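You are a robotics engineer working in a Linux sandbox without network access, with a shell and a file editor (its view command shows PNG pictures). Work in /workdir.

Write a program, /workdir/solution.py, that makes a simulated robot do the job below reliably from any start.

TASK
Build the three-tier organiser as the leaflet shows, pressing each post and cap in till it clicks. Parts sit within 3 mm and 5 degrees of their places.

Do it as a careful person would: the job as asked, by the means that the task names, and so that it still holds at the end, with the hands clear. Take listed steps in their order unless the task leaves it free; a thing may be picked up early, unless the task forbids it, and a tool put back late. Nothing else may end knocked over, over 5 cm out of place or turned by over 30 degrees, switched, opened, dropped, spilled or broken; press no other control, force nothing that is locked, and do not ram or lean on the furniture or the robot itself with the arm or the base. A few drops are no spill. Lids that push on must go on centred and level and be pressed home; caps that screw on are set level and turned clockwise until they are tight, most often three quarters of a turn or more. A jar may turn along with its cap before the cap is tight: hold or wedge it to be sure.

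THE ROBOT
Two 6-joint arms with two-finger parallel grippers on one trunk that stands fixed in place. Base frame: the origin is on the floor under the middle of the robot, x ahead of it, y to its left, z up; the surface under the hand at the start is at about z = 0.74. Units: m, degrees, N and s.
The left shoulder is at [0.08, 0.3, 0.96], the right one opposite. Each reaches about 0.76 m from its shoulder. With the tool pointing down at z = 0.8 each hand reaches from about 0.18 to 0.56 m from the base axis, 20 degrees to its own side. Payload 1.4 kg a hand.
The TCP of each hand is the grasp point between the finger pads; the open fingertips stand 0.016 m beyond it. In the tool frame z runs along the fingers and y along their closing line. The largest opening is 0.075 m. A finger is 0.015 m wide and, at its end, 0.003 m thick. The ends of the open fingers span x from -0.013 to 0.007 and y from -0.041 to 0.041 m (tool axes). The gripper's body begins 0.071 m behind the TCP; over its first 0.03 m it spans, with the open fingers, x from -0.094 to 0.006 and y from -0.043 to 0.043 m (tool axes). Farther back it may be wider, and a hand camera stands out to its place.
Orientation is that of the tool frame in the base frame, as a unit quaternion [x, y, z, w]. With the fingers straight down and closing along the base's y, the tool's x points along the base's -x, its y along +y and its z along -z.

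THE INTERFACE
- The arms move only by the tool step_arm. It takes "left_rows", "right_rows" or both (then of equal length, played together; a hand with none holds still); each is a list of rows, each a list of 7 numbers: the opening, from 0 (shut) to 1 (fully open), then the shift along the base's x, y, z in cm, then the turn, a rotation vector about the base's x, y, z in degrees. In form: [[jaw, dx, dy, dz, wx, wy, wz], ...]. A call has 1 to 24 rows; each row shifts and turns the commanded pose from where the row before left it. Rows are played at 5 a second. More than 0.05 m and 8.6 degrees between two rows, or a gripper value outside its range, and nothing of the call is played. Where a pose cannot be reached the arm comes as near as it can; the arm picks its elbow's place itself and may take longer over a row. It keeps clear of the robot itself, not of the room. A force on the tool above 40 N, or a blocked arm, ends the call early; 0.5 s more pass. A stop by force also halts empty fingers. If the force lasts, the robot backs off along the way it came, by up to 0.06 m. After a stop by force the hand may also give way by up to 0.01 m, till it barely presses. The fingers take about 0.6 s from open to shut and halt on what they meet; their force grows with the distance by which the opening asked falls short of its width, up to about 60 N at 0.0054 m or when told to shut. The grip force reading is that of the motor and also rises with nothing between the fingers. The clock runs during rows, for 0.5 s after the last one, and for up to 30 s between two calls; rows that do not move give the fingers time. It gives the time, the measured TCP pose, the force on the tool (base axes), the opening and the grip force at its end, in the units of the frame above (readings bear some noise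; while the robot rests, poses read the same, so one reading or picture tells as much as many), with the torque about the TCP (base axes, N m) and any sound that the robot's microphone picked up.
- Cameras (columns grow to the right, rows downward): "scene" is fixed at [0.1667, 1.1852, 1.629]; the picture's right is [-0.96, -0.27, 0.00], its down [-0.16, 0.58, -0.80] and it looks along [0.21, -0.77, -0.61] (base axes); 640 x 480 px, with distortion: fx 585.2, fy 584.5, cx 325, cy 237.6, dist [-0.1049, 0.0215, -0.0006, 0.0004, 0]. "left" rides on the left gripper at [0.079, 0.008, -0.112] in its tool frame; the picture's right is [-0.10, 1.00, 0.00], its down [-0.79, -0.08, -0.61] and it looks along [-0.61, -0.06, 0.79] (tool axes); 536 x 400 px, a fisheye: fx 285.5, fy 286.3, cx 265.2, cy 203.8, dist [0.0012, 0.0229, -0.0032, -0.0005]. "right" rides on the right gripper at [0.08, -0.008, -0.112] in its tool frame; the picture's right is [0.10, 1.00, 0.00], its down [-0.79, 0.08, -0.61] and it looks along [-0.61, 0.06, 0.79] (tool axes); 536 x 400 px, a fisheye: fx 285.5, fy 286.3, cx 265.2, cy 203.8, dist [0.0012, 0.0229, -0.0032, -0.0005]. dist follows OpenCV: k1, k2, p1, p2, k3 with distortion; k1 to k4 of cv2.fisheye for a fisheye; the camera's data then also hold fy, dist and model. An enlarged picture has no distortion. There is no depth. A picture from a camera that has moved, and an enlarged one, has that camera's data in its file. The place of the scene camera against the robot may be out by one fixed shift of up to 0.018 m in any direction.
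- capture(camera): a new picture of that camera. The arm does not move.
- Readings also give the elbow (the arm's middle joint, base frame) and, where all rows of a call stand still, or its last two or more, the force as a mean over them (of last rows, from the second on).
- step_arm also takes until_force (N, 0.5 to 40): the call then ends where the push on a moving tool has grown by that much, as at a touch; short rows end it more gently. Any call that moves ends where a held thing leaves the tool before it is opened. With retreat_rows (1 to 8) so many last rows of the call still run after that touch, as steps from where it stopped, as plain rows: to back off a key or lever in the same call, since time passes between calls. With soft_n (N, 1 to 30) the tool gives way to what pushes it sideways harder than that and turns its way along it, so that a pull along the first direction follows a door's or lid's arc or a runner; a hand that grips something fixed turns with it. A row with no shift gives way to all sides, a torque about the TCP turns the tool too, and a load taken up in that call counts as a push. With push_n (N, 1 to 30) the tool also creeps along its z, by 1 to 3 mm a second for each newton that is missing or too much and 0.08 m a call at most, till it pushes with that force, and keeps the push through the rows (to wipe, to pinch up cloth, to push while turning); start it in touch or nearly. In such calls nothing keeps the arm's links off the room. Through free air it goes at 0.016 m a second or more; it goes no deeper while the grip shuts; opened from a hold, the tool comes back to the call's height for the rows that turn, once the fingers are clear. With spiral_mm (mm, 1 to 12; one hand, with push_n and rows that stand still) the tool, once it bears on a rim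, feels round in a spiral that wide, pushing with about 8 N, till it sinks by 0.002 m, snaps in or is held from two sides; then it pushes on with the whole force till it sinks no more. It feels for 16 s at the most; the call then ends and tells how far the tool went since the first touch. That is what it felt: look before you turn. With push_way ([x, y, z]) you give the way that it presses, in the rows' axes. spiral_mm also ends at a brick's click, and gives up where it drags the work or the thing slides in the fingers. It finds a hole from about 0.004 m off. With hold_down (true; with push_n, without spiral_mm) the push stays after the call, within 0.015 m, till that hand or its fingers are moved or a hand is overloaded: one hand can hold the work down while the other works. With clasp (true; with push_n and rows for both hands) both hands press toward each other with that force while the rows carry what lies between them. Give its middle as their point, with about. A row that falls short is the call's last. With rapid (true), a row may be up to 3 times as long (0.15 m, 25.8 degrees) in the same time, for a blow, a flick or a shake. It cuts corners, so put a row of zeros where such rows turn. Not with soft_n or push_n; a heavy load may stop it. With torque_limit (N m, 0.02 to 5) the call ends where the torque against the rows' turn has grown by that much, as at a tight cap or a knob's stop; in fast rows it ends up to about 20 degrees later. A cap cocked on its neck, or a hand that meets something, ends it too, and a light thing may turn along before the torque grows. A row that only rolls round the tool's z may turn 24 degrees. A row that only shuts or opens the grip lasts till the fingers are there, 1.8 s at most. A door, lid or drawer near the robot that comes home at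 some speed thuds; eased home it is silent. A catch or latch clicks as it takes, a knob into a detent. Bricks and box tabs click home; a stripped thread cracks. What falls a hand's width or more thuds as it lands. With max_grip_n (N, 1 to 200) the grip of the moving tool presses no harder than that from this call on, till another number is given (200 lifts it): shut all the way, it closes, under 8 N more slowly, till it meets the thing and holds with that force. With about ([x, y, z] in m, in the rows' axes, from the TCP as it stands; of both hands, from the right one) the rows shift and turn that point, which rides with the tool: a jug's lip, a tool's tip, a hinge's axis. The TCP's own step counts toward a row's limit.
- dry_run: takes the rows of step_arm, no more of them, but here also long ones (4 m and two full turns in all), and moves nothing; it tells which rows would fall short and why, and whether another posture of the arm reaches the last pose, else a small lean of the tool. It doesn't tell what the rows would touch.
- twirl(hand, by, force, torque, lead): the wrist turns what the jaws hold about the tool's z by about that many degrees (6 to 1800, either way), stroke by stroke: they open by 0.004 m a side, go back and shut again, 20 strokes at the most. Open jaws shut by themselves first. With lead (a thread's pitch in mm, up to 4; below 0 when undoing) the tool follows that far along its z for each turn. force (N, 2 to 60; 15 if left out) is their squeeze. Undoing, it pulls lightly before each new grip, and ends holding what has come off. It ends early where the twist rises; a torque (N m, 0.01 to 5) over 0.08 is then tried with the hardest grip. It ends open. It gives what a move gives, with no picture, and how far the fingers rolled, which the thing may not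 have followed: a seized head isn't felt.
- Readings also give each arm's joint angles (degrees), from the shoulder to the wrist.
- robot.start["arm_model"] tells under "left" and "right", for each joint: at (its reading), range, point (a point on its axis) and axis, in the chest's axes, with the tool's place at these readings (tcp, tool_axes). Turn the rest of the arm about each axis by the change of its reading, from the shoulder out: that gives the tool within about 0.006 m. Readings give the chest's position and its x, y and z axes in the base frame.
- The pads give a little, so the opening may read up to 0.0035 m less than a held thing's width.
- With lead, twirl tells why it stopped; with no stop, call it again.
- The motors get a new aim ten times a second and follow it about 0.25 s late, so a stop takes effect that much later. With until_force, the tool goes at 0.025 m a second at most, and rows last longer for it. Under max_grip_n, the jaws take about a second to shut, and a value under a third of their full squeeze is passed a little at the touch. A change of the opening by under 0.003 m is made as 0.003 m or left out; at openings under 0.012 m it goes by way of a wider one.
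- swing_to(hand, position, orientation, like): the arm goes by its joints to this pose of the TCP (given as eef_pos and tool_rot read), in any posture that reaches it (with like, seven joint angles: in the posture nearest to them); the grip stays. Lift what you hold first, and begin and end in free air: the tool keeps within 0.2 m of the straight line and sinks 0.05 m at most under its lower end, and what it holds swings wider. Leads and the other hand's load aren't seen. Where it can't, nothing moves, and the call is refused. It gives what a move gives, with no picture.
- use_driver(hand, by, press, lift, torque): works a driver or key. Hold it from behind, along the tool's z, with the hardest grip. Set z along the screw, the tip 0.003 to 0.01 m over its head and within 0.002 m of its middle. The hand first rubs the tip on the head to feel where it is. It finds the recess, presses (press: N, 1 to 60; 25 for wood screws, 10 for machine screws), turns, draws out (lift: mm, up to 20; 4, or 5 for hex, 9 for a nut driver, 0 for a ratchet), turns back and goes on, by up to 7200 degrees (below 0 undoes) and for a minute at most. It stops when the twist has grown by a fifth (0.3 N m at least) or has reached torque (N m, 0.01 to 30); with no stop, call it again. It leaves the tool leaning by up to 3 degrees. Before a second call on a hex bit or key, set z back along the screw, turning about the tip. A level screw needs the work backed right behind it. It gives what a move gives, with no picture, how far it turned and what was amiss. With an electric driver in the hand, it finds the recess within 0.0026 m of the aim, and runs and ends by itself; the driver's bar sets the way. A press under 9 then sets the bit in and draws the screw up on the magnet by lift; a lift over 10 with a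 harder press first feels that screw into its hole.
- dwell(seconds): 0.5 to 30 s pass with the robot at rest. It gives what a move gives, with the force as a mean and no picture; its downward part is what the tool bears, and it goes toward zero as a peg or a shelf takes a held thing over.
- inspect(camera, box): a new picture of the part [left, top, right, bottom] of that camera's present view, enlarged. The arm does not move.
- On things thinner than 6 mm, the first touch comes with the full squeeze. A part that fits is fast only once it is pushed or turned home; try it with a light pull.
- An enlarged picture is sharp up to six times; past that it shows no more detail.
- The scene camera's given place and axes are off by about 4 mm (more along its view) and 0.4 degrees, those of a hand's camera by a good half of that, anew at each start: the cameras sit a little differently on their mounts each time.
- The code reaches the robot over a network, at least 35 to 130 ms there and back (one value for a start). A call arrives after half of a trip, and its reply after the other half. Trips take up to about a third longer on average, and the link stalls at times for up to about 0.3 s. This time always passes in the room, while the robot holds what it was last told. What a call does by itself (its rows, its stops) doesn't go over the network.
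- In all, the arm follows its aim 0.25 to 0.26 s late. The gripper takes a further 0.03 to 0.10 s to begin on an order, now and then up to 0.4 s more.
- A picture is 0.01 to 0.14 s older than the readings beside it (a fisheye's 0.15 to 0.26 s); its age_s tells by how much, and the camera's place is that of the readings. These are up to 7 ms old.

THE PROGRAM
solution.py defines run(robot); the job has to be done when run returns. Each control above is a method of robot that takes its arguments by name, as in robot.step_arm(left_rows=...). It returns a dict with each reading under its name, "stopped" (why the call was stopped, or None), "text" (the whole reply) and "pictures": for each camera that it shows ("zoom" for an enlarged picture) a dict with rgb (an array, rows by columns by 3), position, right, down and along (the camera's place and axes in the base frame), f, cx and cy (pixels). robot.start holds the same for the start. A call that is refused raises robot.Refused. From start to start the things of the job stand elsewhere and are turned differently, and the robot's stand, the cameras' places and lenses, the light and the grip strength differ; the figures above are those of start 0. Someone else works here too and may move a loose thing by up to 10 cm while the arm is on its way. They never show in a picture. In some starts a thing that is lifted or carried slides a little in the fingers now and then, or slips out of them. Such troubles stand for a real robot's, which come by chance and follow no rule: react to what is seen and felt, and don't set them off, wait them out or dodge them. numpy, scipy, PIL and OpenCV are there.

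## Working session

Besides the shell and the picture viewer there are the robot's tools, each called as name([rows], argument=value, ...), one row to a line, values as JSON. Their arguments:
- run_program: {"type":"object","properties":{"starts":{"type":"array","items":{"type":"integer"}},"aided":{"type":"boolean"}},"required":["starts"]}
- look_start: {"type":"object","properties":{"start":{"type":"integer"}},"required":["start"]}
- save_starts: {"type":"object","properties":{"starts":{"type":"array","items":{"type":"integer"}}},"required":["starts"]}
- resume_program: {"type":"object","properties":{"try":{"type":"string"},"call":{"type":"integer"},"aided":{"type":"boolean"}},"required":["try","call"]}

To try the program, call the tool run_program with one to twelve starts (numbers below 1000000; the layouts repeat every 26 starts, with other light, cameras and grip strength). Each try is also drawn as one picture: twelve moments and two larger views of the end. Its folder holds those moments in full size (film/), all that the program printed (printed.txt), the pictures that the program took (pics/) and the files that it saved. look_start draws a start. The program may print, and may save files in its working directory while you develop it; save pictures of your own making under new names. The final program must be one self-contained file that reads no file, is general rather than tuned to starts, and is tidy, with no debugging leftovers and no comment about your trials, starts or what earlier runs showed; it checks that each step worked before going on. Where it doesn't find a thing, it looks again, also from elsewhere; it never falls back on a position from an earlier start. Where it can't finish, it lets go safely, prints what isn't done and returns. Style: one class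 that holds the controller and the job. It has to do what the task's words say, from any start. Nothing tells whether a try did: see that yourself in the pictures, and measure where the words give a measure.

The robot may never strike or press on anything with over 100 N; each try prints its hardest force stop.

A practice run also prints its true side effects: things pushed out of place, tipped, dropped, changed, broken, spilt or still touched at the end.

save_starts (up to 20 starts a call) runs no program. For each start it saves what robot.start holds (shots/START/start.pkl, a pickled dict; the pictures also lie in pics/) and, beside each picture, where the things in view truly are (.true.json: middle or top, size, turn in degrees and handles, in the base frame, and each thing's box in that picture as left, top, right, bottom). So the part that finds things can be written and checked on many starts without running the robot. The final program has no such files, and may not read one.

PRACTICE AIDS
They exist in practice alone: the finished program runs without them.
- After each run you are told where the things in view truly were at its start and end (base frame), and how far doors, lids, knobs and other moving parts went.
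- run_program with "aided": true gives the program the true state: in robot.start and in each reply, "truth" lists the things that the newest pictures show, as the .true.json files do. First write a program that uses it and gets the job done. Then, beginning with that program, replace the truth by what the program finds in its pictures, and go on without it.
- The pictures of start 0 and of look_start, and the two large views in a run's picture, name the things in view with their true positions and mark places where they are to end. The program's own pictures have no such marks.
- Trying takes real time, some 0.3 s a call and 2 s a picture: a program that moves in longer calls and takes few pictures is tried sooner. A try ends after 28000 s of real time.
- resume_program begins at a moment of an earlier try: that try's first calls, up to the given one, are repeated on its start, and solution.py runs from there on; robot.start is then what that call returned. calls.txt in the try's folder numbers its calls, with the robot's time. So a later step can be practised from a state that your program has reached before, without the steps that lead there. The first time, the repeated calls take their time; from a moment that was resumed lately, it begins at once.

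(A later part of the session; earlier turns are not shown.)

```bash
cd /workdir && cat src/c_vision.py src/d_calib.py
```

```text
# ---------------------------------------------------------------- pictures and fitting

class View:
    """A picture with its camera; points and rays are in the camera's frame."""

    def __init__(self, picture):
        self.rgb = np.asarray(picture["rgb"])[..., :3].astype(np.float32)
        self.height, self.width = self.rgb.shape[:2]
        axes = np.column_stack([picture["right"], picture["down"], picture["along"]])
        self.pose = frame(Rotation.from_matrix(axes).as_matrix(), picture["position"])
        self.focal = np.array([picture["f"], picture.get("fy", picture["f"])], float)
        self.centre = np.array([picture["cx"], picture["cy"]], float)
        self.model = picture.get("model")
        self.dist = np.asarray(picture.get("dist", ()), float)
        self.tone = cv2.GaussianBlur(np.log(self.rgb + 30.0), (0, 0), 0.7)
        self.usable = np.ones((self.height, self.width), np.uint8)

    def project(self, points):
        p = np.asarray(points, float).reshape(-1, 3)
        if self.model == "fisheye":
            r = np.hypot(p[:, 0], p[:, 1]) + 1e-12
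            t = np.minimum(np.arctan2(r, p[:, 2]), 1.6)
            k = self.dist
            s = t * t
            xy = p[:, :2] * (t * (1 + s * (k[0] + s * (k[1] + s * (k[2] + s * k[3])))) / r)[:, None]
        else:
            xy = p[:, :2] / np.maximum(p[:, 2:], 1e-3)
            if len(self.dist):
                k1, k2, p1, p2, k3 = self.dist
                x, y = xy.T
                s = np.minimum(x * x + y * y, 1.5)
                radial = 1 + s * (k1 + s * (k2 + s * k3))
                xy = np.column_stack([x * radial + 2 * p1 * x * y + p2 * (s + 2 * x * x),
                                      y * radial + 2 * p2 * x * y + p1 * (s + 2 * y * y)])
        return xy * self.focal + self.centre

    def rays(self, pixels):
        xy = (np.asarray(pixels, float).reshape(-1, 2) - self.centre) / self.focal
        if self.model == "fisheye":
            bent = np.hypot(xy[:, 0], xy[:, 1]) + 1e-12
            t, k = bent.copy(), self.dist
            for _ in range(6):
                s = t * t
                t = bent / (1 + s * (k[0] + s * (k[1] + s * (k[2] + s * k[3]))))
            return np.column_stack([xy * (np.sin(t) / bent)[:, None], np.cos(t)])
        if len(self.dist):
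            xy = cv2.undistortPoints(xy[:, None], np.eye(3), self.dist)[:, 0]
        return unit(np.column_stack([xy, np.ones(len(xy))]))

    def shows(self, pixels, border=2):
        """Which pixels lie in the usable part of the picture."""
        u, v = np.round(pixels).astype(int).T
        inside = (u >= border) & (v >= border) & (u < self.width - border) & (v < self.height - border)
        return inside & (self.usable[np.clip(v, 0, self.height - 1), np.clip(u, 0, self.width - 1)] > 0)

    def outline(self, shape, pose, others=()):
        """The shape's edge samples that this picture shows: points, pixels, normals, sides, weights."""
        points, tangents, outward, weights = shape.edges(inverse(pose)[:3, 3])
        points, tangents, outward = apply(pose, points), tangents @ pose[:3, :3].T, outward @ pose[:3, :3].T
        pixels = self.project(points)
        keep = self.shows(pixels) & (points[:, 2] > 0.01)
        for other, place in others:
            into = inverse(place)
            keep[keep] = ~other.hides(into[:3, 3], apply(into, points[keep]), 0.0007)
        points, pixels = points[keep], pixels[keep]
        along = self.project(points + 1e-4 * tangents[keep]) - pixels
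        normals = unit(along[:, ::-1] * [1, -1])
        sides = np.sign(((self.project(points + 1e-4 * outward[keep]) - pixels) * normals).sum(1))
        return points, pixels, normals, sides, weights[keep]

    def steps(self, pixels, normals, sides, reach, tint):
        """The strongest colour steps along each normal: offsets in pixels, and strengths."""
        pitch = max(1.0, reach / 12.0)
        count = int(math.ceil(reach / pitch)) + 2
        offsets = np.arange(-count, count + 1) * pitch
        line = pixels[:, None] + offsets[None, :, None] * normals[:, None]
        across = normals[:, None, ::-1] * [1, -1] * pitch
        profile = sum(cv2.remap(self.tone, (line + k * across).astype(np.float32), None, cv2.INTER_LINEAR,
                                borderMode=cv2.BORDER_REPLICATE) for k in (-1, 0, 1)) / 3
        slope = profile[:, 2:] - profile[:, :-2]
        size = np.linalg.norm(slope, axis=2)
        a, b, c = size[:, :-2], size[:, 1:-1], size[:, 2:]
        strength = np.where((b >= a) & (b > c), b * b / (b * b + 0.08 ** 2), 0) * (0.5 + np.minimum(b, 0.5))
        if tint is not None:
            strength *= np.where((slope[:, 1:-1] @ tint) * sides[:, None] > 0, 0.25, 1.0)
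        exact = offsets[2:-2] + pitch * np.clip(0.5 * (a - c) / np.minimum(a - 2 * b + c, -1e-9), -0.5, 0.5)
        best = np.argsort(-strength, axis=1)[:, :4]
        return np.take_along_axis(exact, best, 1), np.take_along_axis(strength, best, 1)


TINTS = {"cream": np.array([0.1, 0.45, 0.45]), "green": np.array([-1.0, 1.0, 0.0]),
         "blue": np.array([-1.0, 0.0, 1.0]), "holder": np.array([1.0, 0.5, -0.7])}


def spread(shift, degrees):
    """Information matrix for standard deviations along and about a thing's own axes."""
    sigma = np.r_[np.broadcast_to(shift, 3), np.radians(np.broadcast_to(degrees, 3))]
    return np.diag(1 / sigma ** 2)


class Fit:
    """A shape's pose in the camera's frame, found from its edges.

    score is the share of the expected edges that were found, count their summed weight, and
    information what they tell about the pose.
    """

    def __init__(self, views, shape, start, prior, reach, tint=None, others=(), expected=None):
        expected = start if expected is None else expected
        self.pose, self.score, self.count, self.information = start, 0.0, 0.0, np.zeros((6, 6))
        distance = max(np.linalg.norm(start[:3, 3]), 0.08)
        finest = max(distance / max(v.focal[0] for v in views) * 2.5, 0.0007)
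        reach = max(reach, finest)
        while True:
            found = [self.measure(v, shape, max(reach * v.focal[0] / distance, 2.5), tint, others) for v in views]
            found = [f for f in found if f is not None]
            if not found:
                self.score = self.count = 0.0
                return
            self.solve(*(np.concatenate(column) for column in zip(*found)), prior, expected)
            if reach <= finest:
                return
            reach = max(reach * 0.55, finest)

    def measure(self, view, shape, reach, tint, others):
        points, pixels, normals, sides, weights = view.outline(shape, self.pose, others)
        if len(points) < 6:
            return None
        offsets, strengths = view.steps(pixels, normals, sides, reach, tint)
        slope = np.column_stack([((view.project(points + 1e-5 * axis) - pixels) * normals).sum(1) * 1e5
                                 for axis in self.pose[:3, :3].T])
        jacobian = np.column_stack([slope, np.cross(apply(inverse(self.pose), points), slope)])
        return jacobian, offsets, strengths, weights, np.full(len(points), reach)

    def solve(self, jacobian, offsets, strengths, weights, reach, prior, expected):
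        """Weighs each sample's candidate edges by their distance, ever more narrowly."""
        change, drift = np.zeros(6), change_between(expected, self.pose)
        for narrow in (0.6, 0.5, 0.4, 0.3, 0.25, 0.24):
            sigma = reach * narrow
            misses = offsets - (jacobian @ change)[:, None]
            likely = strengths * np.exp(-0.5 * (misses / sigma[:, None]) ** 2)
            total = likely.sum(1)
            trust = weights * total / (total + 0.15)
            pull = (likely * offsets).sum(1) / (total + 1e-9)
            weighted = jacobian * (trust / sigma ** 2 / 4)[:, None]
            self.information = weighted.T @ jacobian
            change = np.linalg.solve(self.information + prior, weighted.T @ pull - prior @ drift)
        self.pose = nudged(self.pose, change)
        self.count = float(trust.sum())
        self.score = self.count / float(weights.sum())


# ---------------------------------------------------------------- where the hands truly are

TRAYS = ("cream", "green", "blue")
PLAY = np.array([0.17, 0.03, 0.01, 0.02, 0.07, 0.04])


def tray_on_table(kind, x, y, yaw):
    return frame(spin(Z, yaw), (x, y, TABLE + (FOOT if kind == "cream" else 0.0)))


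class Calibration:
    """Kalman filter over each arm's errors and the places of the trays that rest on the table.

    An arm has joint offsets (6), sag under the hand's weight (6), and a shift and turn of its base (6)
    and of its camera (6); a tray has x, y and yaw.
    """

    ARM_SIGMA = np.r_[0.7, 1.0, 1.0, 2.0, 2.0, 3.0, 0.0, 1.0, 1.0, 2.0, 3.0, 2.0,
                      [0.005] * 3, [0.006] * 3, [0.003] * 3, [0.005] * 3]

    def __init__(self, mounts):
        self.mounts = mounts
        self.finger_shift = {hand: np.zeros(3) for hand in HANDS}
        self.slots = {"left": np.arange(24), "right": np.arange(24, 48)}
        self.slots.update({kind: np.arange(48, 51) + 3 * i for i, kind in enumerate(TRAYS)})
        self.state = np.zeros(57)
        self.covariance = np.diag(np.r_[self.ARM_SIGMA, self.ARM_SIGMA, np.ones(9)] ** 2)

    def errors(self, hand, values=None):
        e = self.state[self.slots[hand]] if values is None else values
        base = frame(None, arm_base(hand))
        return e[:6], e[6:12], nudged(base, e[12:18]) @ inverse(base), nudged(np.eye(4), e[18:])

    @staticmethod
    def load(hand, q):
        """The lever of the hand's weight about each joint."""
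        poses, places, axes = arm_chain(hand, q)
        centre = poses[:, :3, 3] + poses[:, :3, :3] @ [-0.04, 0.0, -0.1]
        return (np.cross(centre[:, None] - places, -Z) * axes).sum(2)

    def flange(self, hand, q, values=None):
        offsets, sag, base, mount = self.errors(hand, values)
        return base @ arm_chain(hand, q + offsets + sag * self.load(hand, q))[0] @ mount

    def camera(self, hand, q, values=None):
        return self.flange(hand, q, values)[0] @ self.mounts[hand]

    def camera_in_tool(self, hand):
        return shifted(self.mounts[hand], -self.finger_shift[hand])

    def tools(self, hand, q):
        return self.flange(hand, q) @ frame(None, self.finger_shift[hand])

    def solve(self, hand, poses):
        """Joint readings at which the tool truly has these poses."""
        offsets, sag, base, mount = self.errors(hand)
        q = arm_solve(hand, inverse(base) @ poses @ inverse(mount @ frame(None, self.finger_shift[hand])))
        return q - offsets - sag * self.load(hand, q - offsets)

    def tray(self, kind):
        return tray_on_table(kind, *self.state[self.slots[kind]])

    def place_tray(self, kind, pose):
        slot = self.slots[kind]
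        self.state[slot] = pose[0, 3], pose[1, 3], yaw_of(pose)
        self.covariance[slot, :] = self.covariance[:, slot] = 0.0
        self.loosen_tray(kind, 0.05, 15.0)

    def loosen_tray(self, kind, shift, degrees):
        slot = self.slots[kind]
        self.covariance[slot, slot] += np.array([shift, shift, degrees]) ** 2

    def observe(self, hand, q, kind, seen, information, gate=30.0):
        """Takes in a tray's pose in a hand's camera, unless it is too far from what was expected."""
        slot = np.r_[self.slots[hand], self.slots[kind]]

        def miss(values):
            expected = inverse(self.camera(hand, q, values[:24])) @ tray_on_table(kind, *values[24:])
            return change_between(seen, expected)

        noise = np.linalg.inv(information + spread(0.02, 10)) + np.linalg.inv(spread(0.0007, 0.2))
        state = self.state.copy()
        for _ in range(3):
            here = miss(state[slot])
            slope = np.column_stack([miss(state[slot] + step) - here for step in 1e-5 * np.eye(27)]) * 1e5
            shared = self.covariance[:, slot] @ slope.T
            weight = np.linalg.inv(slope @ shared[slot] + noise)
            surprise = -here - slope @ (self.state - state)[slot]
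            state = self.state + shared @ weight @ surprise
        if surprise @ weight @ surprise > gate:
            return False
        self.state = state
        self.covariance = self.covariance - shared @ weight @ shared.T
        self.covariance[slot[:24], slot[:24]] += (0.015 * self.ARM_SIGMA) ** 2
        return True
```

```bash
cd /workdir && cat src/e_world.py src/ee_grasps.py
```

```text
# ---------------------------------------------------------------- things on the table

NAMES = {"cream": "cream tray", "green": "green tray", "blue": "blue tray", "long": "long post",
         "short": "short post", "cap": "cap"}
LENGTH = {"cap": CAP_LENGTH, **POST_LENGTH}
FOOTPRINT = {"holder": (0.28, 0.056), "cap": (0.023, 0.023), "long": (0.106, 0.019), "short": (0.081, 0.019),
             **{kind: (0.185, 0.119) for kind in TRAYS}}


class Thing:
    """A rigid thing and its place in the base frame."""

    def __init__(self, kind, pose):
        self.kind, self.pose, self.shape = kind, pose, SHAPES[kind]
        self.setbacks = []

    @property
    def middle(self):
        return apply(self.pose, LENGTH.get(self.kind, TRAY_HEIGHT) / 2 * Z)

    @property
    def attitude(self):
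        up = self.pose[2, 2]
        return "upright" if up > 0.8 else "inverted" if up < -0.8 else "lying"


def resting_pose(kind, attitude, x, y, yaw, floor=TABLE):
    """A part at rest with its middle over (x, y); a lying one points its top towards yaw."""
    if kind in TRAYS:
        return tray_on_table(kind, x, y, yaw)
    if kind == "holder" or attitude == "upright":
        return frame(spin(Z, yaw), (x, y, floor))
    if attitude == "inverted":
        return frame(spin(Z, yaw) @ spin(Y, 180), (x, y, floor + LENGTH[kind]))
    slope, height = {"cap": (0.0, KNOB_RADIUS), "short": (1.4, 0.0102), "long": (1.0, 0.0102)}[kind]
    rotation = spin(Z, yaw) @ spin(Y, 90 - slope)
    return frame(rotation, np.array([x, y, floor + height]) - rotation @ Z * LENGTH[kind] / 2)


def site_gap(site, points):
    """How far points are, seen from above, from a tray at the building site."""
    local = np.abs(apply(inverse(site), points)[:, :2]) - SOCKETS[0, :2] - KNOB_RADIUS
    return np.linalg.norm(np.maximum(local, 0), axis=1)


def resting_prior(pose, shift, yaw, height=0.002, tilt=0.7):
    """Information about a resting thing's pose: freer across the table than up from it."""
    axes = np.kron(np.eye(2), pose[:3, :3])
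    return axes.T @ spread([shift, shift, height], [tilt, tilt, yaw]) @ axes


def held_prior(pose, shift, degrees):
    """Information about a held thing's pose, for standard deviations along and about the tool's axes."""
    rotation = pose[:3, :3]
    axes = np.block([[rotation, np.cross(np.eye(3), pose[:3, 3]) @ rotation], [np.zeros((3, 3)), rotation]])
    return axes.T @ spread(shift, degrees) @ axes


def silhouette(view, shape, pose, grow=0.0):
    """The pixels that a shape covers, for its pose in the camera's frame."""
    mask = np.zeros((view.height, view.width), np.uint8)
    angles = np.linspace(0, 2 * math.pi, 16, endpoint=False)
    ring = np.column_stack([np.cos(angles), np.sin(angles), 0 * angles])
    hulls = [np.vstack([[x, y, z0 - grow] + (r0 + grow) * ring, [x, y, z1 + grow] + (r1 + grow) * ring])
             for x, y, z0, r0, z1, r1 in shape.flanks]
    for box in shape.boxes:
        axes = [np.linspace(a - grow, b + grow, 2 + int((b - a) / 0.03)) for a, b in zip(box[:3], box[3:])]
        hulls.append(np.stack(np.meshgrid(*axes), -1).reshape(-1, 3))
    for hull in hulls:
        points = apply(pose, hull)
        points = points[points[:, 2] > 0.01]
        if len(points) > 2:
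            pixels = np.clip(view.project(points), -3000, 3000)
            cv2.fillConvexPoly(mask, cv2.convexHull(np.round(pixels * 8).astype(np.int32)), 1, shift=3)
    return mask > 0


def colour_maps(view, table):
    """How much each pixel looks like each kind of thing (0 to 1), judged against the table's pixels."""
    tone = cv2.GaussianBlur(np.log(view.rgb + 8.0), (0, 0), 0.8)
    tone -= np.median(tone[table], axis=0)
    green, blue, light = tone[..., 1] - tone[..., 0], tone[..., 2] - tone[..., 1], tone[..., 1]

    def ramp(value, low, high):
        return np.clip((value - low) / (high - low), 0, 1)

    pale = ramp(green, 0.34, 0.26) * ramp(light, -0.4, -0.2)
    maps = {"green": ramp(green, 0.22, 0.36) * ramp(blue, 0.2, 0.1),
            "blue": ramp(green, 0.22, 0.36) * ramp(blue, 0.18, 0.3),
            "holder": ramp(blue, -0.04, -0.12) * ramp(green, 0.09, 0.05) * ramp(light, -0.2, 0.1),
            "white": ramp(blue, 0.1, 0.16) * ramp(green, 0.04, 0.09) * pale,
            "cream": ramp(green / 0.1 + light / 0.45, 0.7, 1.4) * ramp(blue, -0.17, -0.1) * pale}
    maps["bare"] = ramp(np.abs(green), 0.07, 0.04) * ramp(np.abs(blue), 0.1, 0.06) * (1 - maps["cream"])
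    return maps


class Chart:
    """A map of the table seen from above; rows run along x."""

    CELL = 0.003
    CORNER = np.array([0.12, -0.84])
    SIZE = (290, 540)

    @classmethod
    def points(cls, height):
        x, y = np.meshgrid(*(c + cls.CELL * np.arange(n) for c, n in zip(cls.CORNER, cls.SIZE)), indexing="ij")
        return np.stack([x, y, np.full(cls.SIZE, height)], -1)

    @classmethod
    def cells(cls, points):
        index = np.round((points[..., :2] - cls.CORNER) / cls.CELL).astype(int)
        return np.clip(index[..., 0], 0, cls.SIZE[0] - 1), np.clip(index[..., 1], 0, cls.SIZE[1] - 1)

    def __init__(self, view, camera, height):
        points = apply(inverse(camera), self.points(height).reshape(-1, 3))
        pixels = view.project(points)
        steep = np.linalg.norm(points, axis=1) < 2.6 * (camera[2, 3] - height)
        self.seen = (view.shows(pixels, 4) & (points[:, 2] > 0.02) & steep).reshape(self.SIZE)
        self.pixels = pixels.reshape(*self.SIZE, 2).astype(np.float32)

    def draw(self, image):
        return cv2.remap(np.float32(image), self.pixels, None, cv2.INTER_LINEAR) * self.seen

    def matches(self, layer, kind, least, most=2):
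        """Places (score, x, y, yaw) where the layer holds a patch of the thing's footprint and little around it."""
        length, width = FOOTPRINT[kind]
        rim = 0.009 if kind in LENGTH else 0.021
        half = int((math.hypot(length, width) / 2 + rim) / self.CELL) + 2
        x, y = np.mgrid[-half:half + 1, -half:half + 1] * self.CELL
        signed = np.float32(2 * layer - self.seen)
        best, heading = np.full(self.SIZE, -1.0, np.float32), np.zeros(self.SIZE)
        for yaw in (0,) if kind == "cap" else range(0, 180, 10 if kind in TRAYS else 6):
            c, s = math.cos(math.radians(yaw)), math.sin(math.radians(yaw))
            out = (np.hypot(x, y) - width / 2 if kind == "cap" else
                   np.maximum(np.abs(c * x + s * y) - length / 2, np.abs(c * y - s * x) - width / 2))
            inside, around = out < 0, (out > 0.005) & (out < 0.005 + rim)
            score = cv2.filter2D(signed, -1, np.float32(inside / inside.sum() - around / around.sum()) / 2,
                                 borderType=cv2.BORDER_CONSTANT)
            heading[score > best] = yaw
            best = np.maximum(best, score)
        found = []
        while len(found) < most and best.max() > least:
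            i, j = np.unravel_index(best.argmax(), self.SIZE)
            found.append((float(best[i, j]), *(self.CORNER + self.CELL * np.array([i, j])), heading[i, j]))
            reach = 0.5 * max(width, 0.5 * length) + 0.008
            cv2.circle(best, (int(j), int(i)), int(reach / self.CELL), -1.0, -1)
        return found


def fit_tray(views, kind, start, prior, reach, others=(), shape=None):
    """Fits a tray, and tries the neighbouring rows of holes in case it has locked on the wrong one."""
    tint = None if shape else TINTS[kind]
    shape = shape or SHAPES[kind]
    best = Fit(views, shape, start, prior, reach, tint, others)
    for _ in range(2 if reach > 0.005 else 0):
        if best.score > 0.6:
            break
        tries = [Fit(views, shape, nudged(best.pose, np.array([i * GRID[0], j * GRID[1], 0, 0, 0, 0])), prior,
                     0.005, tint, others, start) for i in (-1, 0, 1) for j in (-1, 0, 1) if i or j]
        best = max([best] + tries, key=lambda fit: fit.score)
    return best


# ---------------------------------------------------------------- ways to take a part

class Grasp:
    """A pose of the tool in a part's frame; only a firm grasp is good enough to build with."""

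    def __init__(self, pose, width, opening, cost, firm=True):
        self.pose, self.width, self.opening, self.cost, self.firm = pose, width, opening, cost, firm


class Move:
    """One hand takes a part by a grasp and sets it down; pick and place are the tool's poses."""

    def __init__(self, hand, part, grasp, pick, place, cost):
        self.hand, self.part, self.grasp, self.pick, self.place, self.cost = hand, part, grasp, pick, place, cost


def leaning(lean, point, way, bite):
    """The tool over a point, leaning in the x-z plane, with its fingertips that far past the point along a way."""
    rotation = spin(Y, 180 + lean)
    tips = np.array([[0.007, 0, FINGERTIP], [-0.005, 0, FINGERTIP]]) @ rotation.T
    depth = ((tips @ way).max() - bite) / (rotation[:, 2] @ way)
    return frame(rotation, np.asarray(point) - depth * rotation[:, 2])


def post_grasps(kind):
    """With a positive lean the post's top points to the camera's side, where its collar is clear of the fingers."""
    below_collar = POST_LENGTH[kind] - TOP_PEG - COLLAR
    grasps = []
    for lean in (35, 42, 48, 54, 60, 68, 78, 90, 105, 120, 130, -60, -68, -78, -90, -105, -120):
        across = -np.sign(lean) * X
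        height = below_collar - 0.016 if 0 < lean < 80 else PEG + 0.022
        for bite, extra in ((0.011, 0.0), (0.007, 0.3), (0.005, 1.5), (0.003, 3.0)):
            cost = extra + min(((abs(lean) - 52) / 15) ** 2, 1.3) + (1.0 if lean < 0 else 0.0)
            grasps.append(Grasp(leaning(lean, height * Z, across, bite), 2 * BODY_RADIUS,
                                0.034 if bite > 0.006 else 0.027, cost, bite > 0.006 and abs(lean) < 70))
    return grasps


def cap_grasps():
    grasps = []
    middle = (CAP_PEG + 0.006) * Z
    for lean in (0, 12, 24, 34, 42, 50, 58, 90, 125, 135, 145, 160, 180, -12, -24, -34, -44, -54, -90, -135, -150):
        steep = abs(abs(lean) - 90) > 42
        way = -Z * np.sign(90 - abs(lean)) if steep else -np.sign(lean) * X
        pose = leaning(lean, middle, way, 0.005 if abs(lean) < 48 else 0.007)
        grasps.append(Grasp(pose, 2 * KNOB_RADIUS, 0.038, (lean / 40) ** 2 / 2, abs(lean) < 60))
    return grasps


def tray_grasps():
    """Grasps of a wall, one finger inside the tray."""
    grasps = []
    for yaw, wall, spots in ((0, WALLS[1] * Y, (0, 0.02, 0.04, 0.058)), (90, WALLS[0] * X, (0, 0.012, 0.025))):
        for spot in {*spots, *(-s for s in spots)}:
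            for flip in (0, 180):
                for lean in (0, 12, 24, 34, 42, 50, -12, -24):
                    floor = FLOOR + (0.006 if abs(lean) < 30 else 0.009)
                    pose = leaning(lean, [spot, 0, WALL_HEIGHT - 0.006], -Z, WALL_HEIGHT - 0.006 - floor)
                    cost = (lean / 35) ** 2 + abs(spot) * 15 + (0.4 if yaw else 0.0)
                    grasps.append(Grasp(frame(spin(Z, yaw + flip), wall) @ pose, WALL, 0.022, cost))
    return grasps


def socket_pokes():
    """The shut fingertips in the mouth of a socket, in a frame on its top."""
    return [Grasp(leaning(lean, [0, 0, 0], -Z, 0.001), 0.0, 0.003, (lean / 15) ** 2)
            for lean in (0, 8, 16, 25, 35, -8, -16, -25, -35)]


GRASPS = {"socket": socket_pokes(), "cap": cap_grasps(),
          **{kind: post_grasps(kind) for kind in POST_LENGTH}, **dict.fromkeys(TRAYS, tray_grasps())}


def symmetries(kind):
    """The turns about its axis that leave a part as it was."""
    angles = np.radians([0, 180] if kind in TRAYS else np.arange(0, 360, 9))
    return frames(spins(Z, angles), np.zeros(3))


def strain(q):
    """How awkward postures are; those at the joints' limits are ruled out."""
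    room = joint_room(q)
    cost = (np.maximum(12 - room, 0) / 8) ** 2 + ((q[:, 4] - 90) / 70) ** 2 + (q[:, 5] / 200) ** 2
    return np.where(room > 1, cost + (np.maximum(60 - q[:, 2], 0) / 35) ** 2, np.inf)
```

```bash
cd /workdir && cat src/f_control.py src/g_see.py
```

```text
# ---------------------------------------------------------------- the controller and the job

TIER = {kind: TRAY_HEIGHT + length - PEG - TOP_PEG for kind, length in POST_LENGTH.items()}
SEAT_HEIGHT = {"long": TRAY_HEIGHT - PEG, "green": TIER["long"], "short": TIER["long"] + TRAY_HEIGHT - PEG,
               "blue": TIER["long"] + TIER["short"], "cap": TIER["long"] + TIER["short"] + TRAY_HEIGHT - CAP_PEG}
RESOLUTION = np.array([0.03, 0.04, 0.04, 0.08, 0.08, 0.15])
PRESSES = (9.0, 13.0, 17.0, 21.0, 25.0, 29.0, 33.0)
HOVER, SITE_MARGIN = 0.05, 0.055
PARKED = np.array([-45.0, 0.0, 100.0, 78.0, 90.0, -60.0])
OUTLOOKS = np.array([[0, 0, 100, 55, 90, 0], [10, 35, 50, 65, 90, -75], [25, 30, 55, 65, 90, 60],
                     [45, 10, 90, 60, 90, 10], [50, 10, 90, 80, 80, 70], [0, -5, 108, 74, 90, 20],
                     [-25, 25, 70, 60, 90, 40], [-30, 5, 100, 65, 90, -20], PARKED], float)


class Friction:
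    """The range of leads (degrees) within which each joint of an arm stays at rest."""

    def __init__(self):
        self.width = 2 * DEAD_BAND
        self.low, self.high = -0.8 * DEAD_BAND, 0.8 * DEAD_BAND
        self.known = np.zeros((2, 6), bool)

    def learn(self, way, moved, lag):
        """A joint that has moved shows one end of its range; the other is put too near until it is seen."""
        if np.abs(moved) @ JOINT_LEVERS > 0.05:
            self.known[:] = False
        slid = moved * way > 0.03
        up, down = way > 0, way < 0
        edge = lag + way * ~slid * 0.2 * DEAD_BAND
        self.known |= [down & slid, up & slid]
        self.high = np.where(up, edge, np.where(down & ~self.known[1], edge + 0.8 * self.width, self.high))
        self.low = np.where(down, edge, np.where(up & ~self.known[0], edge - 0.8 * self.width, self.low))
        self.low, self.high = np.minimum(self.low, lag), np.maximum(self.high, lag)
        self.width += 0.2 * (self.known.all(0) & slid) * (self.high - self.low - self.width)


class Trouble(Exception):
    """A step did not work."""


class Organiser:
    """Drives both arms and builds the organiser."""

    def __init__(self, robot):
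        self.robot = robot
        self.reading = dict(robot.start)
        self.command = {hand: self.read_pose(hand) for hand in HANDS}
        self.opening = {hand: self.reading[hand + "_opening"] for hand in HANDS}
        self.friction = {hand: Friction() for hand in HANDS}
        self.play = {hand: np.zeros(6) for hand in HANDS}
        self.lens = {hand: View(self.picture(hand)) for hand in HANDS}
        self.calibration = Calibration({hand: inverse(self.command[hand]) @ self.lens[hand].pose for hand in HANDS})
        self.sightings = {hand: 0 for hand in HANDS}
        self.things, self.held = [], {hand: None for hand in HANDS}
        self.base, self.crown, self.site, self.built = None, SHAPES["cream"], None, []
        self.white, self.bare = np.zeros(Chart.SIZE), np.zeros(Chart.SIZE)
        self.clutter = np.ones(Chart.SIZE)
        self.ground = []
        self.clicks = 0
        self.random = np.random.default_rng(0)

    # ------------------------------------------------------------ readings

    def read_pose(self, hand):
        return frame(Rotation.from_quat(self.reading[hand + "_tool_rot"]).as_matrix(),
                     self.reading[hand + "_eef_pos"])

    def read_joints(self, hand):
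        """The motors' angles, refined by the more finely given tool position."""
        pose = arm_chain(hand, np.delete(self.reading[hand + "_joint angles"], 2))[0][0]
        return arm_solve(hand, frame(pose[:3, :3], self.reading[hand + "_eef_pos"]))[0]

    def joints(self, hand):
        """The links' angles, which trail the motors' by the gears' play."""
        return self.read_joints(hand) - self.play[hand]

    def lag(self, hand):
        """How far each joint's command is ahead of its motor."""
        return arm_solve(hand, self.command[hand])[0] - self.read_joints(hand)

    def tool(self, hand):
        return self.calibration.tools(hand, self.joints(hand))[0]

    def camera(self, hand):
        return self.calibration.camera(hand, self.joints(hand))

    # ------------------------------------------------------------ motion

    def send(self, hand, rows, **options):
        """Plays rows; a call that is cut short leaves the command where the arm is."""
        for first in range(0, len(rows), 24):
            before = self.read_joints(hand)
            reply = self.robot.step_arm(**{hand + "_rows": rows[first:first + 24]}, **options)
            self.reading.update(reply)
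            self.clicks += reply["text"].count("snap") + reply["text"].count("click")
            self.play[hand] = np.clip(self.play[hand] + self.read_joints(hand) - before, -PLAY, PLAY)
            if reply["stopped"]:
                self.command[hand] = self.read_pose(hand)
                raise Trouble(f"the {hand} arm stopped: {reply['stopped']}")

    def drive(self, hand, path, rest=0, **options):
        """Commands a list of joint vectors, one row each."""
        jaw = float(np.clip(self.opening[hand] / FULL_OPENING, 0, 1))
        rows, here = [], self.command[hand]
        for pose in arm_chain(hand, np.clip(path, LOW - [0, 0, 10, 0, 0, 0], HIGH))[0]:
            distance, angle = apart(here, pose)
            count = int(max(distance / 0.048, angle / 8.4)) + 1
            step = np.r_[(pose[:3, 3] - here[:3, 3]) * 100, np.degrees(turn_of(pose[:3, :3] @ here[:3, :3].T))]
            rows += [[jaw, *(step / count).tolist()]] * count
            here = pose
        self.command[hand] = here
        self.send(hand, rows + [[jaw, 0, 0, 0, 0, 0, 0]] * rest, **options)

    def follow(self, hand, path, touching=False, rest=0):
        """Takes the links through joint vectors, with each command leading by the joint's friction."""
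        friction, motors = self.friction[hand], self.read_joints(hand)
        idle = np.clip(self.lag(hand), friction.low, friction.high) + self.play[hand]
        here, way, commands = self.joints(hand), np.zeros(6), []
        for q in np.reshape(path, (-1, 6)):
            moving = np.abs(q - here) > RESOLUTION
            here, way = np.where(moving, q, here), np.where(moving, np.sign(q - here), way)
            commands.append(here + np.select([way > 0, way < 0], [friction.high + PLAY, friction.low - PLAY], idle))
        self.drive(hand, commands, rest)
        if not touching:
            friction.learn(way, self.read_joints(hand) - motors, self.lag(hand))

    def line(self, hand, goal, step):
        """Joint vectors that take the tool straight to a goal."""
        start = self.tool(hand)
        distance, angle = apart(start, goal)
        count = int(max(distance / step, angle / 4.0)) + 1
        path = self.calibration.solve(hand, np.array([blend(start, goal, (i + 1) / count) for i in range(count)]))
        if joint_room(path).min() < -6:
            raise Trouble(f"the {hand} arm cannot follow that line")
        return path

    def glide(self, hand, goal, step=0.008, touching=False):
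        self.follow(hand, self.line(hand, goal, step), touching, rest=1)

    def creep(self, hand, goal, step):
        """Moves the tool in a straight line, correcting it after every step."""
        for q in self.line(hand, goal, step):
            self.follow(hand, q)

    def settle(self, hand, goal, point=(0.0, 0.0, 0.0), across=0.0006, along=0.0015, tries=8):
        """Corrects the tool until a point that rides with it is at its goal."""
        for _ in range(tries):
            tool = self.tool(hand)
            miss = apply(tool, point) - apply(goal, point)
            if np.linalg.norm(miss[:2]) < across and abs(miss[2]) < along and apart(tool, goal)[1] < 0.8:
                break
            self.glide(hand, goal)
        return apply(self.tool(hand), point) - apply(goal, point)

    def lean_on(self, hand, anchor, force, point):
        """Makes a point of the tool, which rests on something at some joint angles, press with a force."""
        start, goal = arm_solve(hand, self.command[hand])[0], anchor + wind_up(hand, anchor, force, point)[0]
        count = int(np.abs(goal - start) @ JOINT_LEVERS / 0.015) + 1
        self.drive(hand, np.linspace(start, goal, count + 1)[1:], rest=1)

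    def set_opening(self, hand, opening, **options):
        self.opening[hand] = opening
        self.send(hand, [[opening / FULL_OPENING, 0, 0, 0, 0, 0, 0]] + [[opening / FULL_OPENING] + [0] * 6] * 2,
                  **options)
        return self.reading[hand + "_opening"]

    # ------------------------------------------------------------ seeing

    def picture(self, name):
        return self.reading["pictures"][name]

    def capture(self, hand):
        self.reading["pictures"] = self.robot.capture(camera=hand)["pictures"]
        view = View(self.picture(hand))
        rows, columns = np.mgrid[:view.height, :view.width]
        view.usable[np.hypot(columns - view.centre[0], rows - view.centre[1]) > 1.08 * view.focal[0]] = 0
        self.lens[hand] = view
        return view

    def zoom(self, hand, points, margin=0.008):
        """An enlarged picture of points in the base frame; None if the camera cannot see there."""
        lens = self.lens[hand]
        points = apply(inverse(self.camera(hand)), np.reshape(points, (-1, 3)))
        pixels = lens.project(points)
        pad = lens.focal[0] * margin / np.linalg.norm(points, axis=1).min()
        size = np.array([lens.width, lens.height])
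        low, high = np.clip(pixels.min(0) - pad, 0, size), np.clip(pixels.max(0) + pad, 0, size)
        if (high - low).min() < 8:
            return None
        grow = np.maximum(70 - (high - low), 0) / 2
        box = np.r_[np.maximum(low - grow, 0), np.minimum(high + grow, size)]
        self.reading["pictures"] = self.robot.inspect(camera=hand, box=[int(v) for v in box])["pictures"]
        return View(self.picture("zoom"))

    def in_the_way(self, hand, *apart_from):
        """Shapes that can hide something, with their poses in the hand's camera."""
        into = inverse(self.camera(hand))
        in_camera = inverse(self.calibration.camera_in_tool(hand))
        others = [(gripper_shape(self.reading[hand + "_opening"]), in_camera)]
        if self.held[hand] and self.held[hand] not in apart_from:
            others.append((self.held[hand].shape, in_camera @ self.held[hand].pose))
        return others + [(thing.shape, into @ thing.pose) for thing in self.things if thing not in apart_from]

    def find_fingers(self, hand):
        """Measures where the camera sits against the fingers."""
        opening = self.reading[hand + "_opening"]
        view = self.zoom(hand, apply(self.tool(hand), [[0.007, side * (opening / 2 + 0.02), z]
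                                                       for side in (-1, 1) for z in (FINGERTIP, -0.035)]))
        shape, mount = gripper_shape(opening), self.calibration.mounts[hand]
        shape.boxes = shape.boxes[:0]
        fit = Fit([view], shape, inverse(mount), spread(0.003, 0.2), 0.008, -np.ones(3))
        if fit.score > 0.5:
            self.calibration.finger_shift[hand] = (mount @ fit.pose)[:3, 3]
        return fit.score > 0.5

    def colours(self, hand, view):
        """Colour maps of a picture; the gripper and what it holds are marked as unusable."""
        for shape, pose in self.in_the_way(hand, *self.things):
            view.usable[silhouette(view, shape, pose, 0.003)] = 0
        chart = Chart(view, self.camera(hand), TABLE)
        points = Chart.points(TABLE)
        likely = chart.seen & (np.abs(points[..., 0] - 0.5) < 0.2) & (np.abs(points[..., 1]) < 0.6)
        if likely.sum() < 50:
            return None
        table = np.zeros(view.usable.shape, bool)
        table[tuple(np.round(chart.pixels[likely]).astype(int).T[::-1])] = True
        red = np.log((view.rgb[..., 0] + 8) / (view.rgb[..., 1] + 8))
        warm = np.percentile(red[table], 75)
        return colour_maps(view, table & (np.abs(red - warm) < 0.05))

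    def thing(self, kind):
        return next((thing for thing in self.things if thing.kind == kind), None)

    def add(self, thing):
        self.things.append(thing)
        half = np.array(FOOTPRINT[thing.kind]) / 2 if thing.kind not in LENGTH else np.zeros(2)
        self.ground += [(thing.middle + thing.pose[:3, :2] @ (half * [i, j]))[:2] for i in (-1, 1) for j in (-1, 1)]
        return thing

    def shown_share(self, hand, view, thing):
        """How much of a thing's edges the picture can show."""
        pose = inverse(self.camera(hand)) @ thing.pose
        shown = view.outline(thing.shape, pose, self.in_the_way(hand, thing))[4].sum()
        return shown / thing.shape.edges(inverse(pose)[:3, 3])[3].sum()

    def sight_tray(self, hand, views, tray, reach):
        """Fits a tray that rests on the table, and lets the calibration learn from it."""
        start = inverse(self.camera(hand)) @ tray.pose
        tilt = 0.6 if self.sightings[hand] > 3 else 3.0
        fit = fit_tray(views, tray.kind, start, resting_prior(tray.pose, 0.015, 6, 0.004 * tilt, tilt), reach,
                       self.in_the_way(hand, tray), self.crown if tray is self.base and self.built else None)
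        note("sight", tray.kind, round(fit.score, 2), round(fit.count), (self.camera(hand) @ fit.pose - tray.pose)[:3, 3] * 1000) if self.base else 0
        if fit.score < 0.48 or fit.count < 90:
            return None
        found = self.camera(hand) @ fit.pose
        if angle_between(found[:3, 2], Z) > 3 * tilt + 1:
            return None
        if not self.calibration.observe(hand, self.joints(hand), tray.kind, fit.pose, fit.information):
            self.calibration.place_tray(tray.kind, found)
            if not self.calibration.observe(hand, self.joints(hand), tray.kind, fit.pose, fit.information):
                return None
        self.sightings[hand] += 1
        tray.pose = self.camera(hand) @ fit.pose
        return fit

    def look_for_trays(self, hand, view, maps):
        for kind in TRAYS:
            if any(part.kind == kind for part in self.built) or any(t and t.kind == kind for t in self.held.values()):
                continue
            known = self.thing(kind)
            if known:
                known.pose = self.calibration.tray(kind)
                if self.shown_share(hand, view, known) < 0.4 or self.sight_tray(hand, [view], known, 0.01):
                    continue
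            chart = Chart(view, self.camera(hand), TABLE + 0.015)
            for _, x, y, yaw in chart.matches(chart.draw(maps[kind]), kind, 0.3):
                tray = known or Thing(kind, None)
                before, tray.pose = tray.pose, tray_on_table(kind, x, y, yaw)
                if known:
                    tray.pose = tray_on_table(kind, x, y, yaw_of(before) + wrap(yaw - yaw_of(before), 180))
                else:
                    self.calibration.place_tray(kind, tray.pose)
                if self.sight_tray(hand, [view], tray, 0.014):
                    if not known:
                        self.add(tray)
                    break
                tray.pose = before

    def look_for_holders(self, hand, view, maps):
        camera = self.camera(hand)
        chart = Chart(view, camera, TABLE + 0.018)
        for _, x, y, yaw in chart.matches(chart.draw(maps["holder"]), "holder", 0.4):
            known = next((t for t in self.things if t.kind == "holder" and np.linalg.norm(t.middle[:2] - [x, y]) < 0.13),
                         None)
            holder = Thing("holder", resting_pose("holder", "upright", x, y, yaw))
            if self.shown_share(hand, view, holder) < 0.5:
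                continue
            fits = [Fit([view], holder.shape, inverse(camera) @ nudged(holder.pose, np.eye(6)[0] * slide),
                        resting_prior(holder.pose, 0.02, 6, 0.003), 0.012, TINTS["holder"],
                        self.in_the_way(hand, known)) for slide in (0, -0.02, 0.02)]
            fit = max(fits, key=lambda f: f.score)
            if fit.score > 0.45 and fit.count > 45:
                holder.pose = camera @ fit.pose
                if known:
                    known.pose = holder.pose
                else:
                    self.add(holder)

    def coverage(self, hand, view, layer, thing):
        """Mean of a colour map over what the picture shows of a thing, and the share that it shows."""
        into = inverse(self.camera(hand))
        mask = silhouette(view, thing.shape, into @ thing.pose)
        middle = view.project(apply(into, thing.middle))
        if len(rows) < 12 or not view.shows(middle, 8)[0]:
            return 0.0, 0.0
        pick = self.random.choice(len(rows), min(len(rows), 200), replace=False)
        rows, columns = rows[pick], columns[pick]
        points = view.rays(np.column_stack([columns, rows])) * (np.linalg.norm(apply(into, thing.middle)) - 0.012)
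        shown = view.usable[rows, columns] > 0
        for shape, pose in self.in_the_way(hand, thing):
            shown &= ~shape.hides(inverse(pose)[:3, 3], apply(inverse(pose), points), 0.002)
        return (float(layer[rows[shown], columns[shown]].mean()) if shown.any() else 0.0), float(shown.mean())

    def look_for_standing_posts(self, hand, view, maps):
        camera = self.camera(hand)
        for holder in [t for t in self.things if t.kind == "holder"]:
            for hole in sorted(apply(holder.pose, HOLDER_HOLES), key=lambda p: np.linalg.norm(p - camera[:3, 3])):
                if any(t.kind in POST_LENGTH and np.linalg.norm(t.pose[:2, 3] - hole[:2]) < 0.02 for t in self.things):
                    continue
                post = Thing("long", frame(None, hole - PEG * Z))
                cream, share = self.coverage(hand, view, maps["cream"], post)
                if cream > 0.6 and share > 0.6:
                    fit = Fit([view], post.shape, inverse(camera) @ post.pose, spread([0.003, 0.003, 0.002], 1.5),
                              0.005, TINTS["cream"], self.in_the_way(hand))
                    if fit.score > 0.45:
                        self.add(Thing("long", camera @ fit.pose))

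    def identify(self, hand, view, guesses, reach=0.007):
        """The small part, among guessed ones, that fits an enlarged picture best."""
        camera, others = self.camera(hand), self.in_the_way(hand)
        maps = self.colours(hand, view)
        best, best_score = None, 0.0
        for guess in guesses if maps else ():
            fit = Fit([view], guess.shape, inverse(camera) @ guess.pose, resting_prior(guess.pose, 0.008, 12),
                      reach, TINTS["cream"], others)
            guess.pose = camera @ fit.pose
            cream, share = self.coverage(hand, view, maps["cream"], guess)
            score = fit.score if cream > 0.6 and share > 0.6 and fit.count > 20 else 0.0
            if score > best_score:
                best, best_score = guess, score
        return best if best_score > 0.5 else None

    def look_for_loose_parts(self, hand, view, maps):
        camera = self.camera(hand)
        cream = maps["cream"].copy()
        for thing in self.things:
            if thing.kind in LENGTH or thing.kind == "cream":
                cream[silhouette(view, thing.shape, inverse(camera) @ thing.pose, 0.004)] = 0
        chart = Chart(view, camera, TABLE + 0.012)
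        layer = chart.draw(cream)
        for kind in ("short", "cap"):
            for _, x, y, yaw in chart.matches(layer, kind, 0.55, 6):
                if layer[Chart.cells(np.array([x, y]))] < 0.3 or math.hypot(*(camera[:2, 3] - [x, y])) > 0.36:
                    continue
                if kind == "cap":
                    options = [("cap", "upright", 0), ("cap", "inverted", 0)]
                    options += [("cap", "lying", heading) for heading in range(0, 360, 45)]
                else:
                    options = [(post, "lying", yaw + flip) for post in POST_LENGTH for flip in (0, 180)]
                guesses = [Thing(k, resting_pose(k, attitude, x, y, heading)) for k, attitude, heading in options]
                close = self.zoom(hand, apply(guesses[0].pose, [0 * Z, LENGTH[guesses[0].kind] * Z]), 0.028)
                part = close and self.identify(hand, close, guesses)
                if part and all(np.linalg.norm(t.middle - part.middle) > 0.015 for t in self.things):
                    self.add(part)
                    layer *= 1 - chart.draw(silhouette(view, part.shape, inverse(camera) @ part.pose, 0.005))

    def look(self, hand):
        """Updates the picture of the table from where the hand is."""
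        view = self.capture(hand)
        maps = self.colours(hand, view)
        if not maps:
            return
        self.look_for_trays(hand, view, maps)
        if self.sightings[hand] < 2:
            return
        for thing in [t for t in self.things if t is not self.base]:
            bare, share = self.coverage(hand, view, maps["bare"], thing)
            if bare > 0.75 and share > 0.7:
                self.things.remove(thing)
        self.look_for_holders(hand, view, maps)
        self.look_for_standing_posts(hand, view, maps)
        self.look_for_loose_parts(hand, view, maps)
        chart = Chart(view, self.camera(hand), TABLE)
        self.white += chart.draw(maps["white"])
        self.bare += chart.draw(np.maximum(maps["bare"], maps["cream"] * (1 - maps["white"])))
        blocked = np.uint8((self.white > 0.5 + 2 * self.bare) & (Chart.points(TABLE)[..., 0] > 0.58))
        blocked = cv2.morphologyEx(cv2.morphologyEx(blocked, cv2.MORPH_OPEN, np.ones((3, 3))),
                                   cv2.MORPH_CLOSE, np.ones((15, 15)))
        self.clutter = Chart.CELL * (cv2.distanceTransform(1 - blocked, cv2.DIST_L2, 3)
                                     - cv2.distanceTransform(blocked, cv2.DIST_L2, 3))

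    def survey(self):
        """Looks over the whole table with each hand in turn."""
        for hand in HANDS[::-1]:
            self.park(OTHER[hand])
            self.set_opening(hand, 0.02)
            for outlook in OUTLOOKS:
                self.travel(hand, outlook)
                self.look(hand)
```

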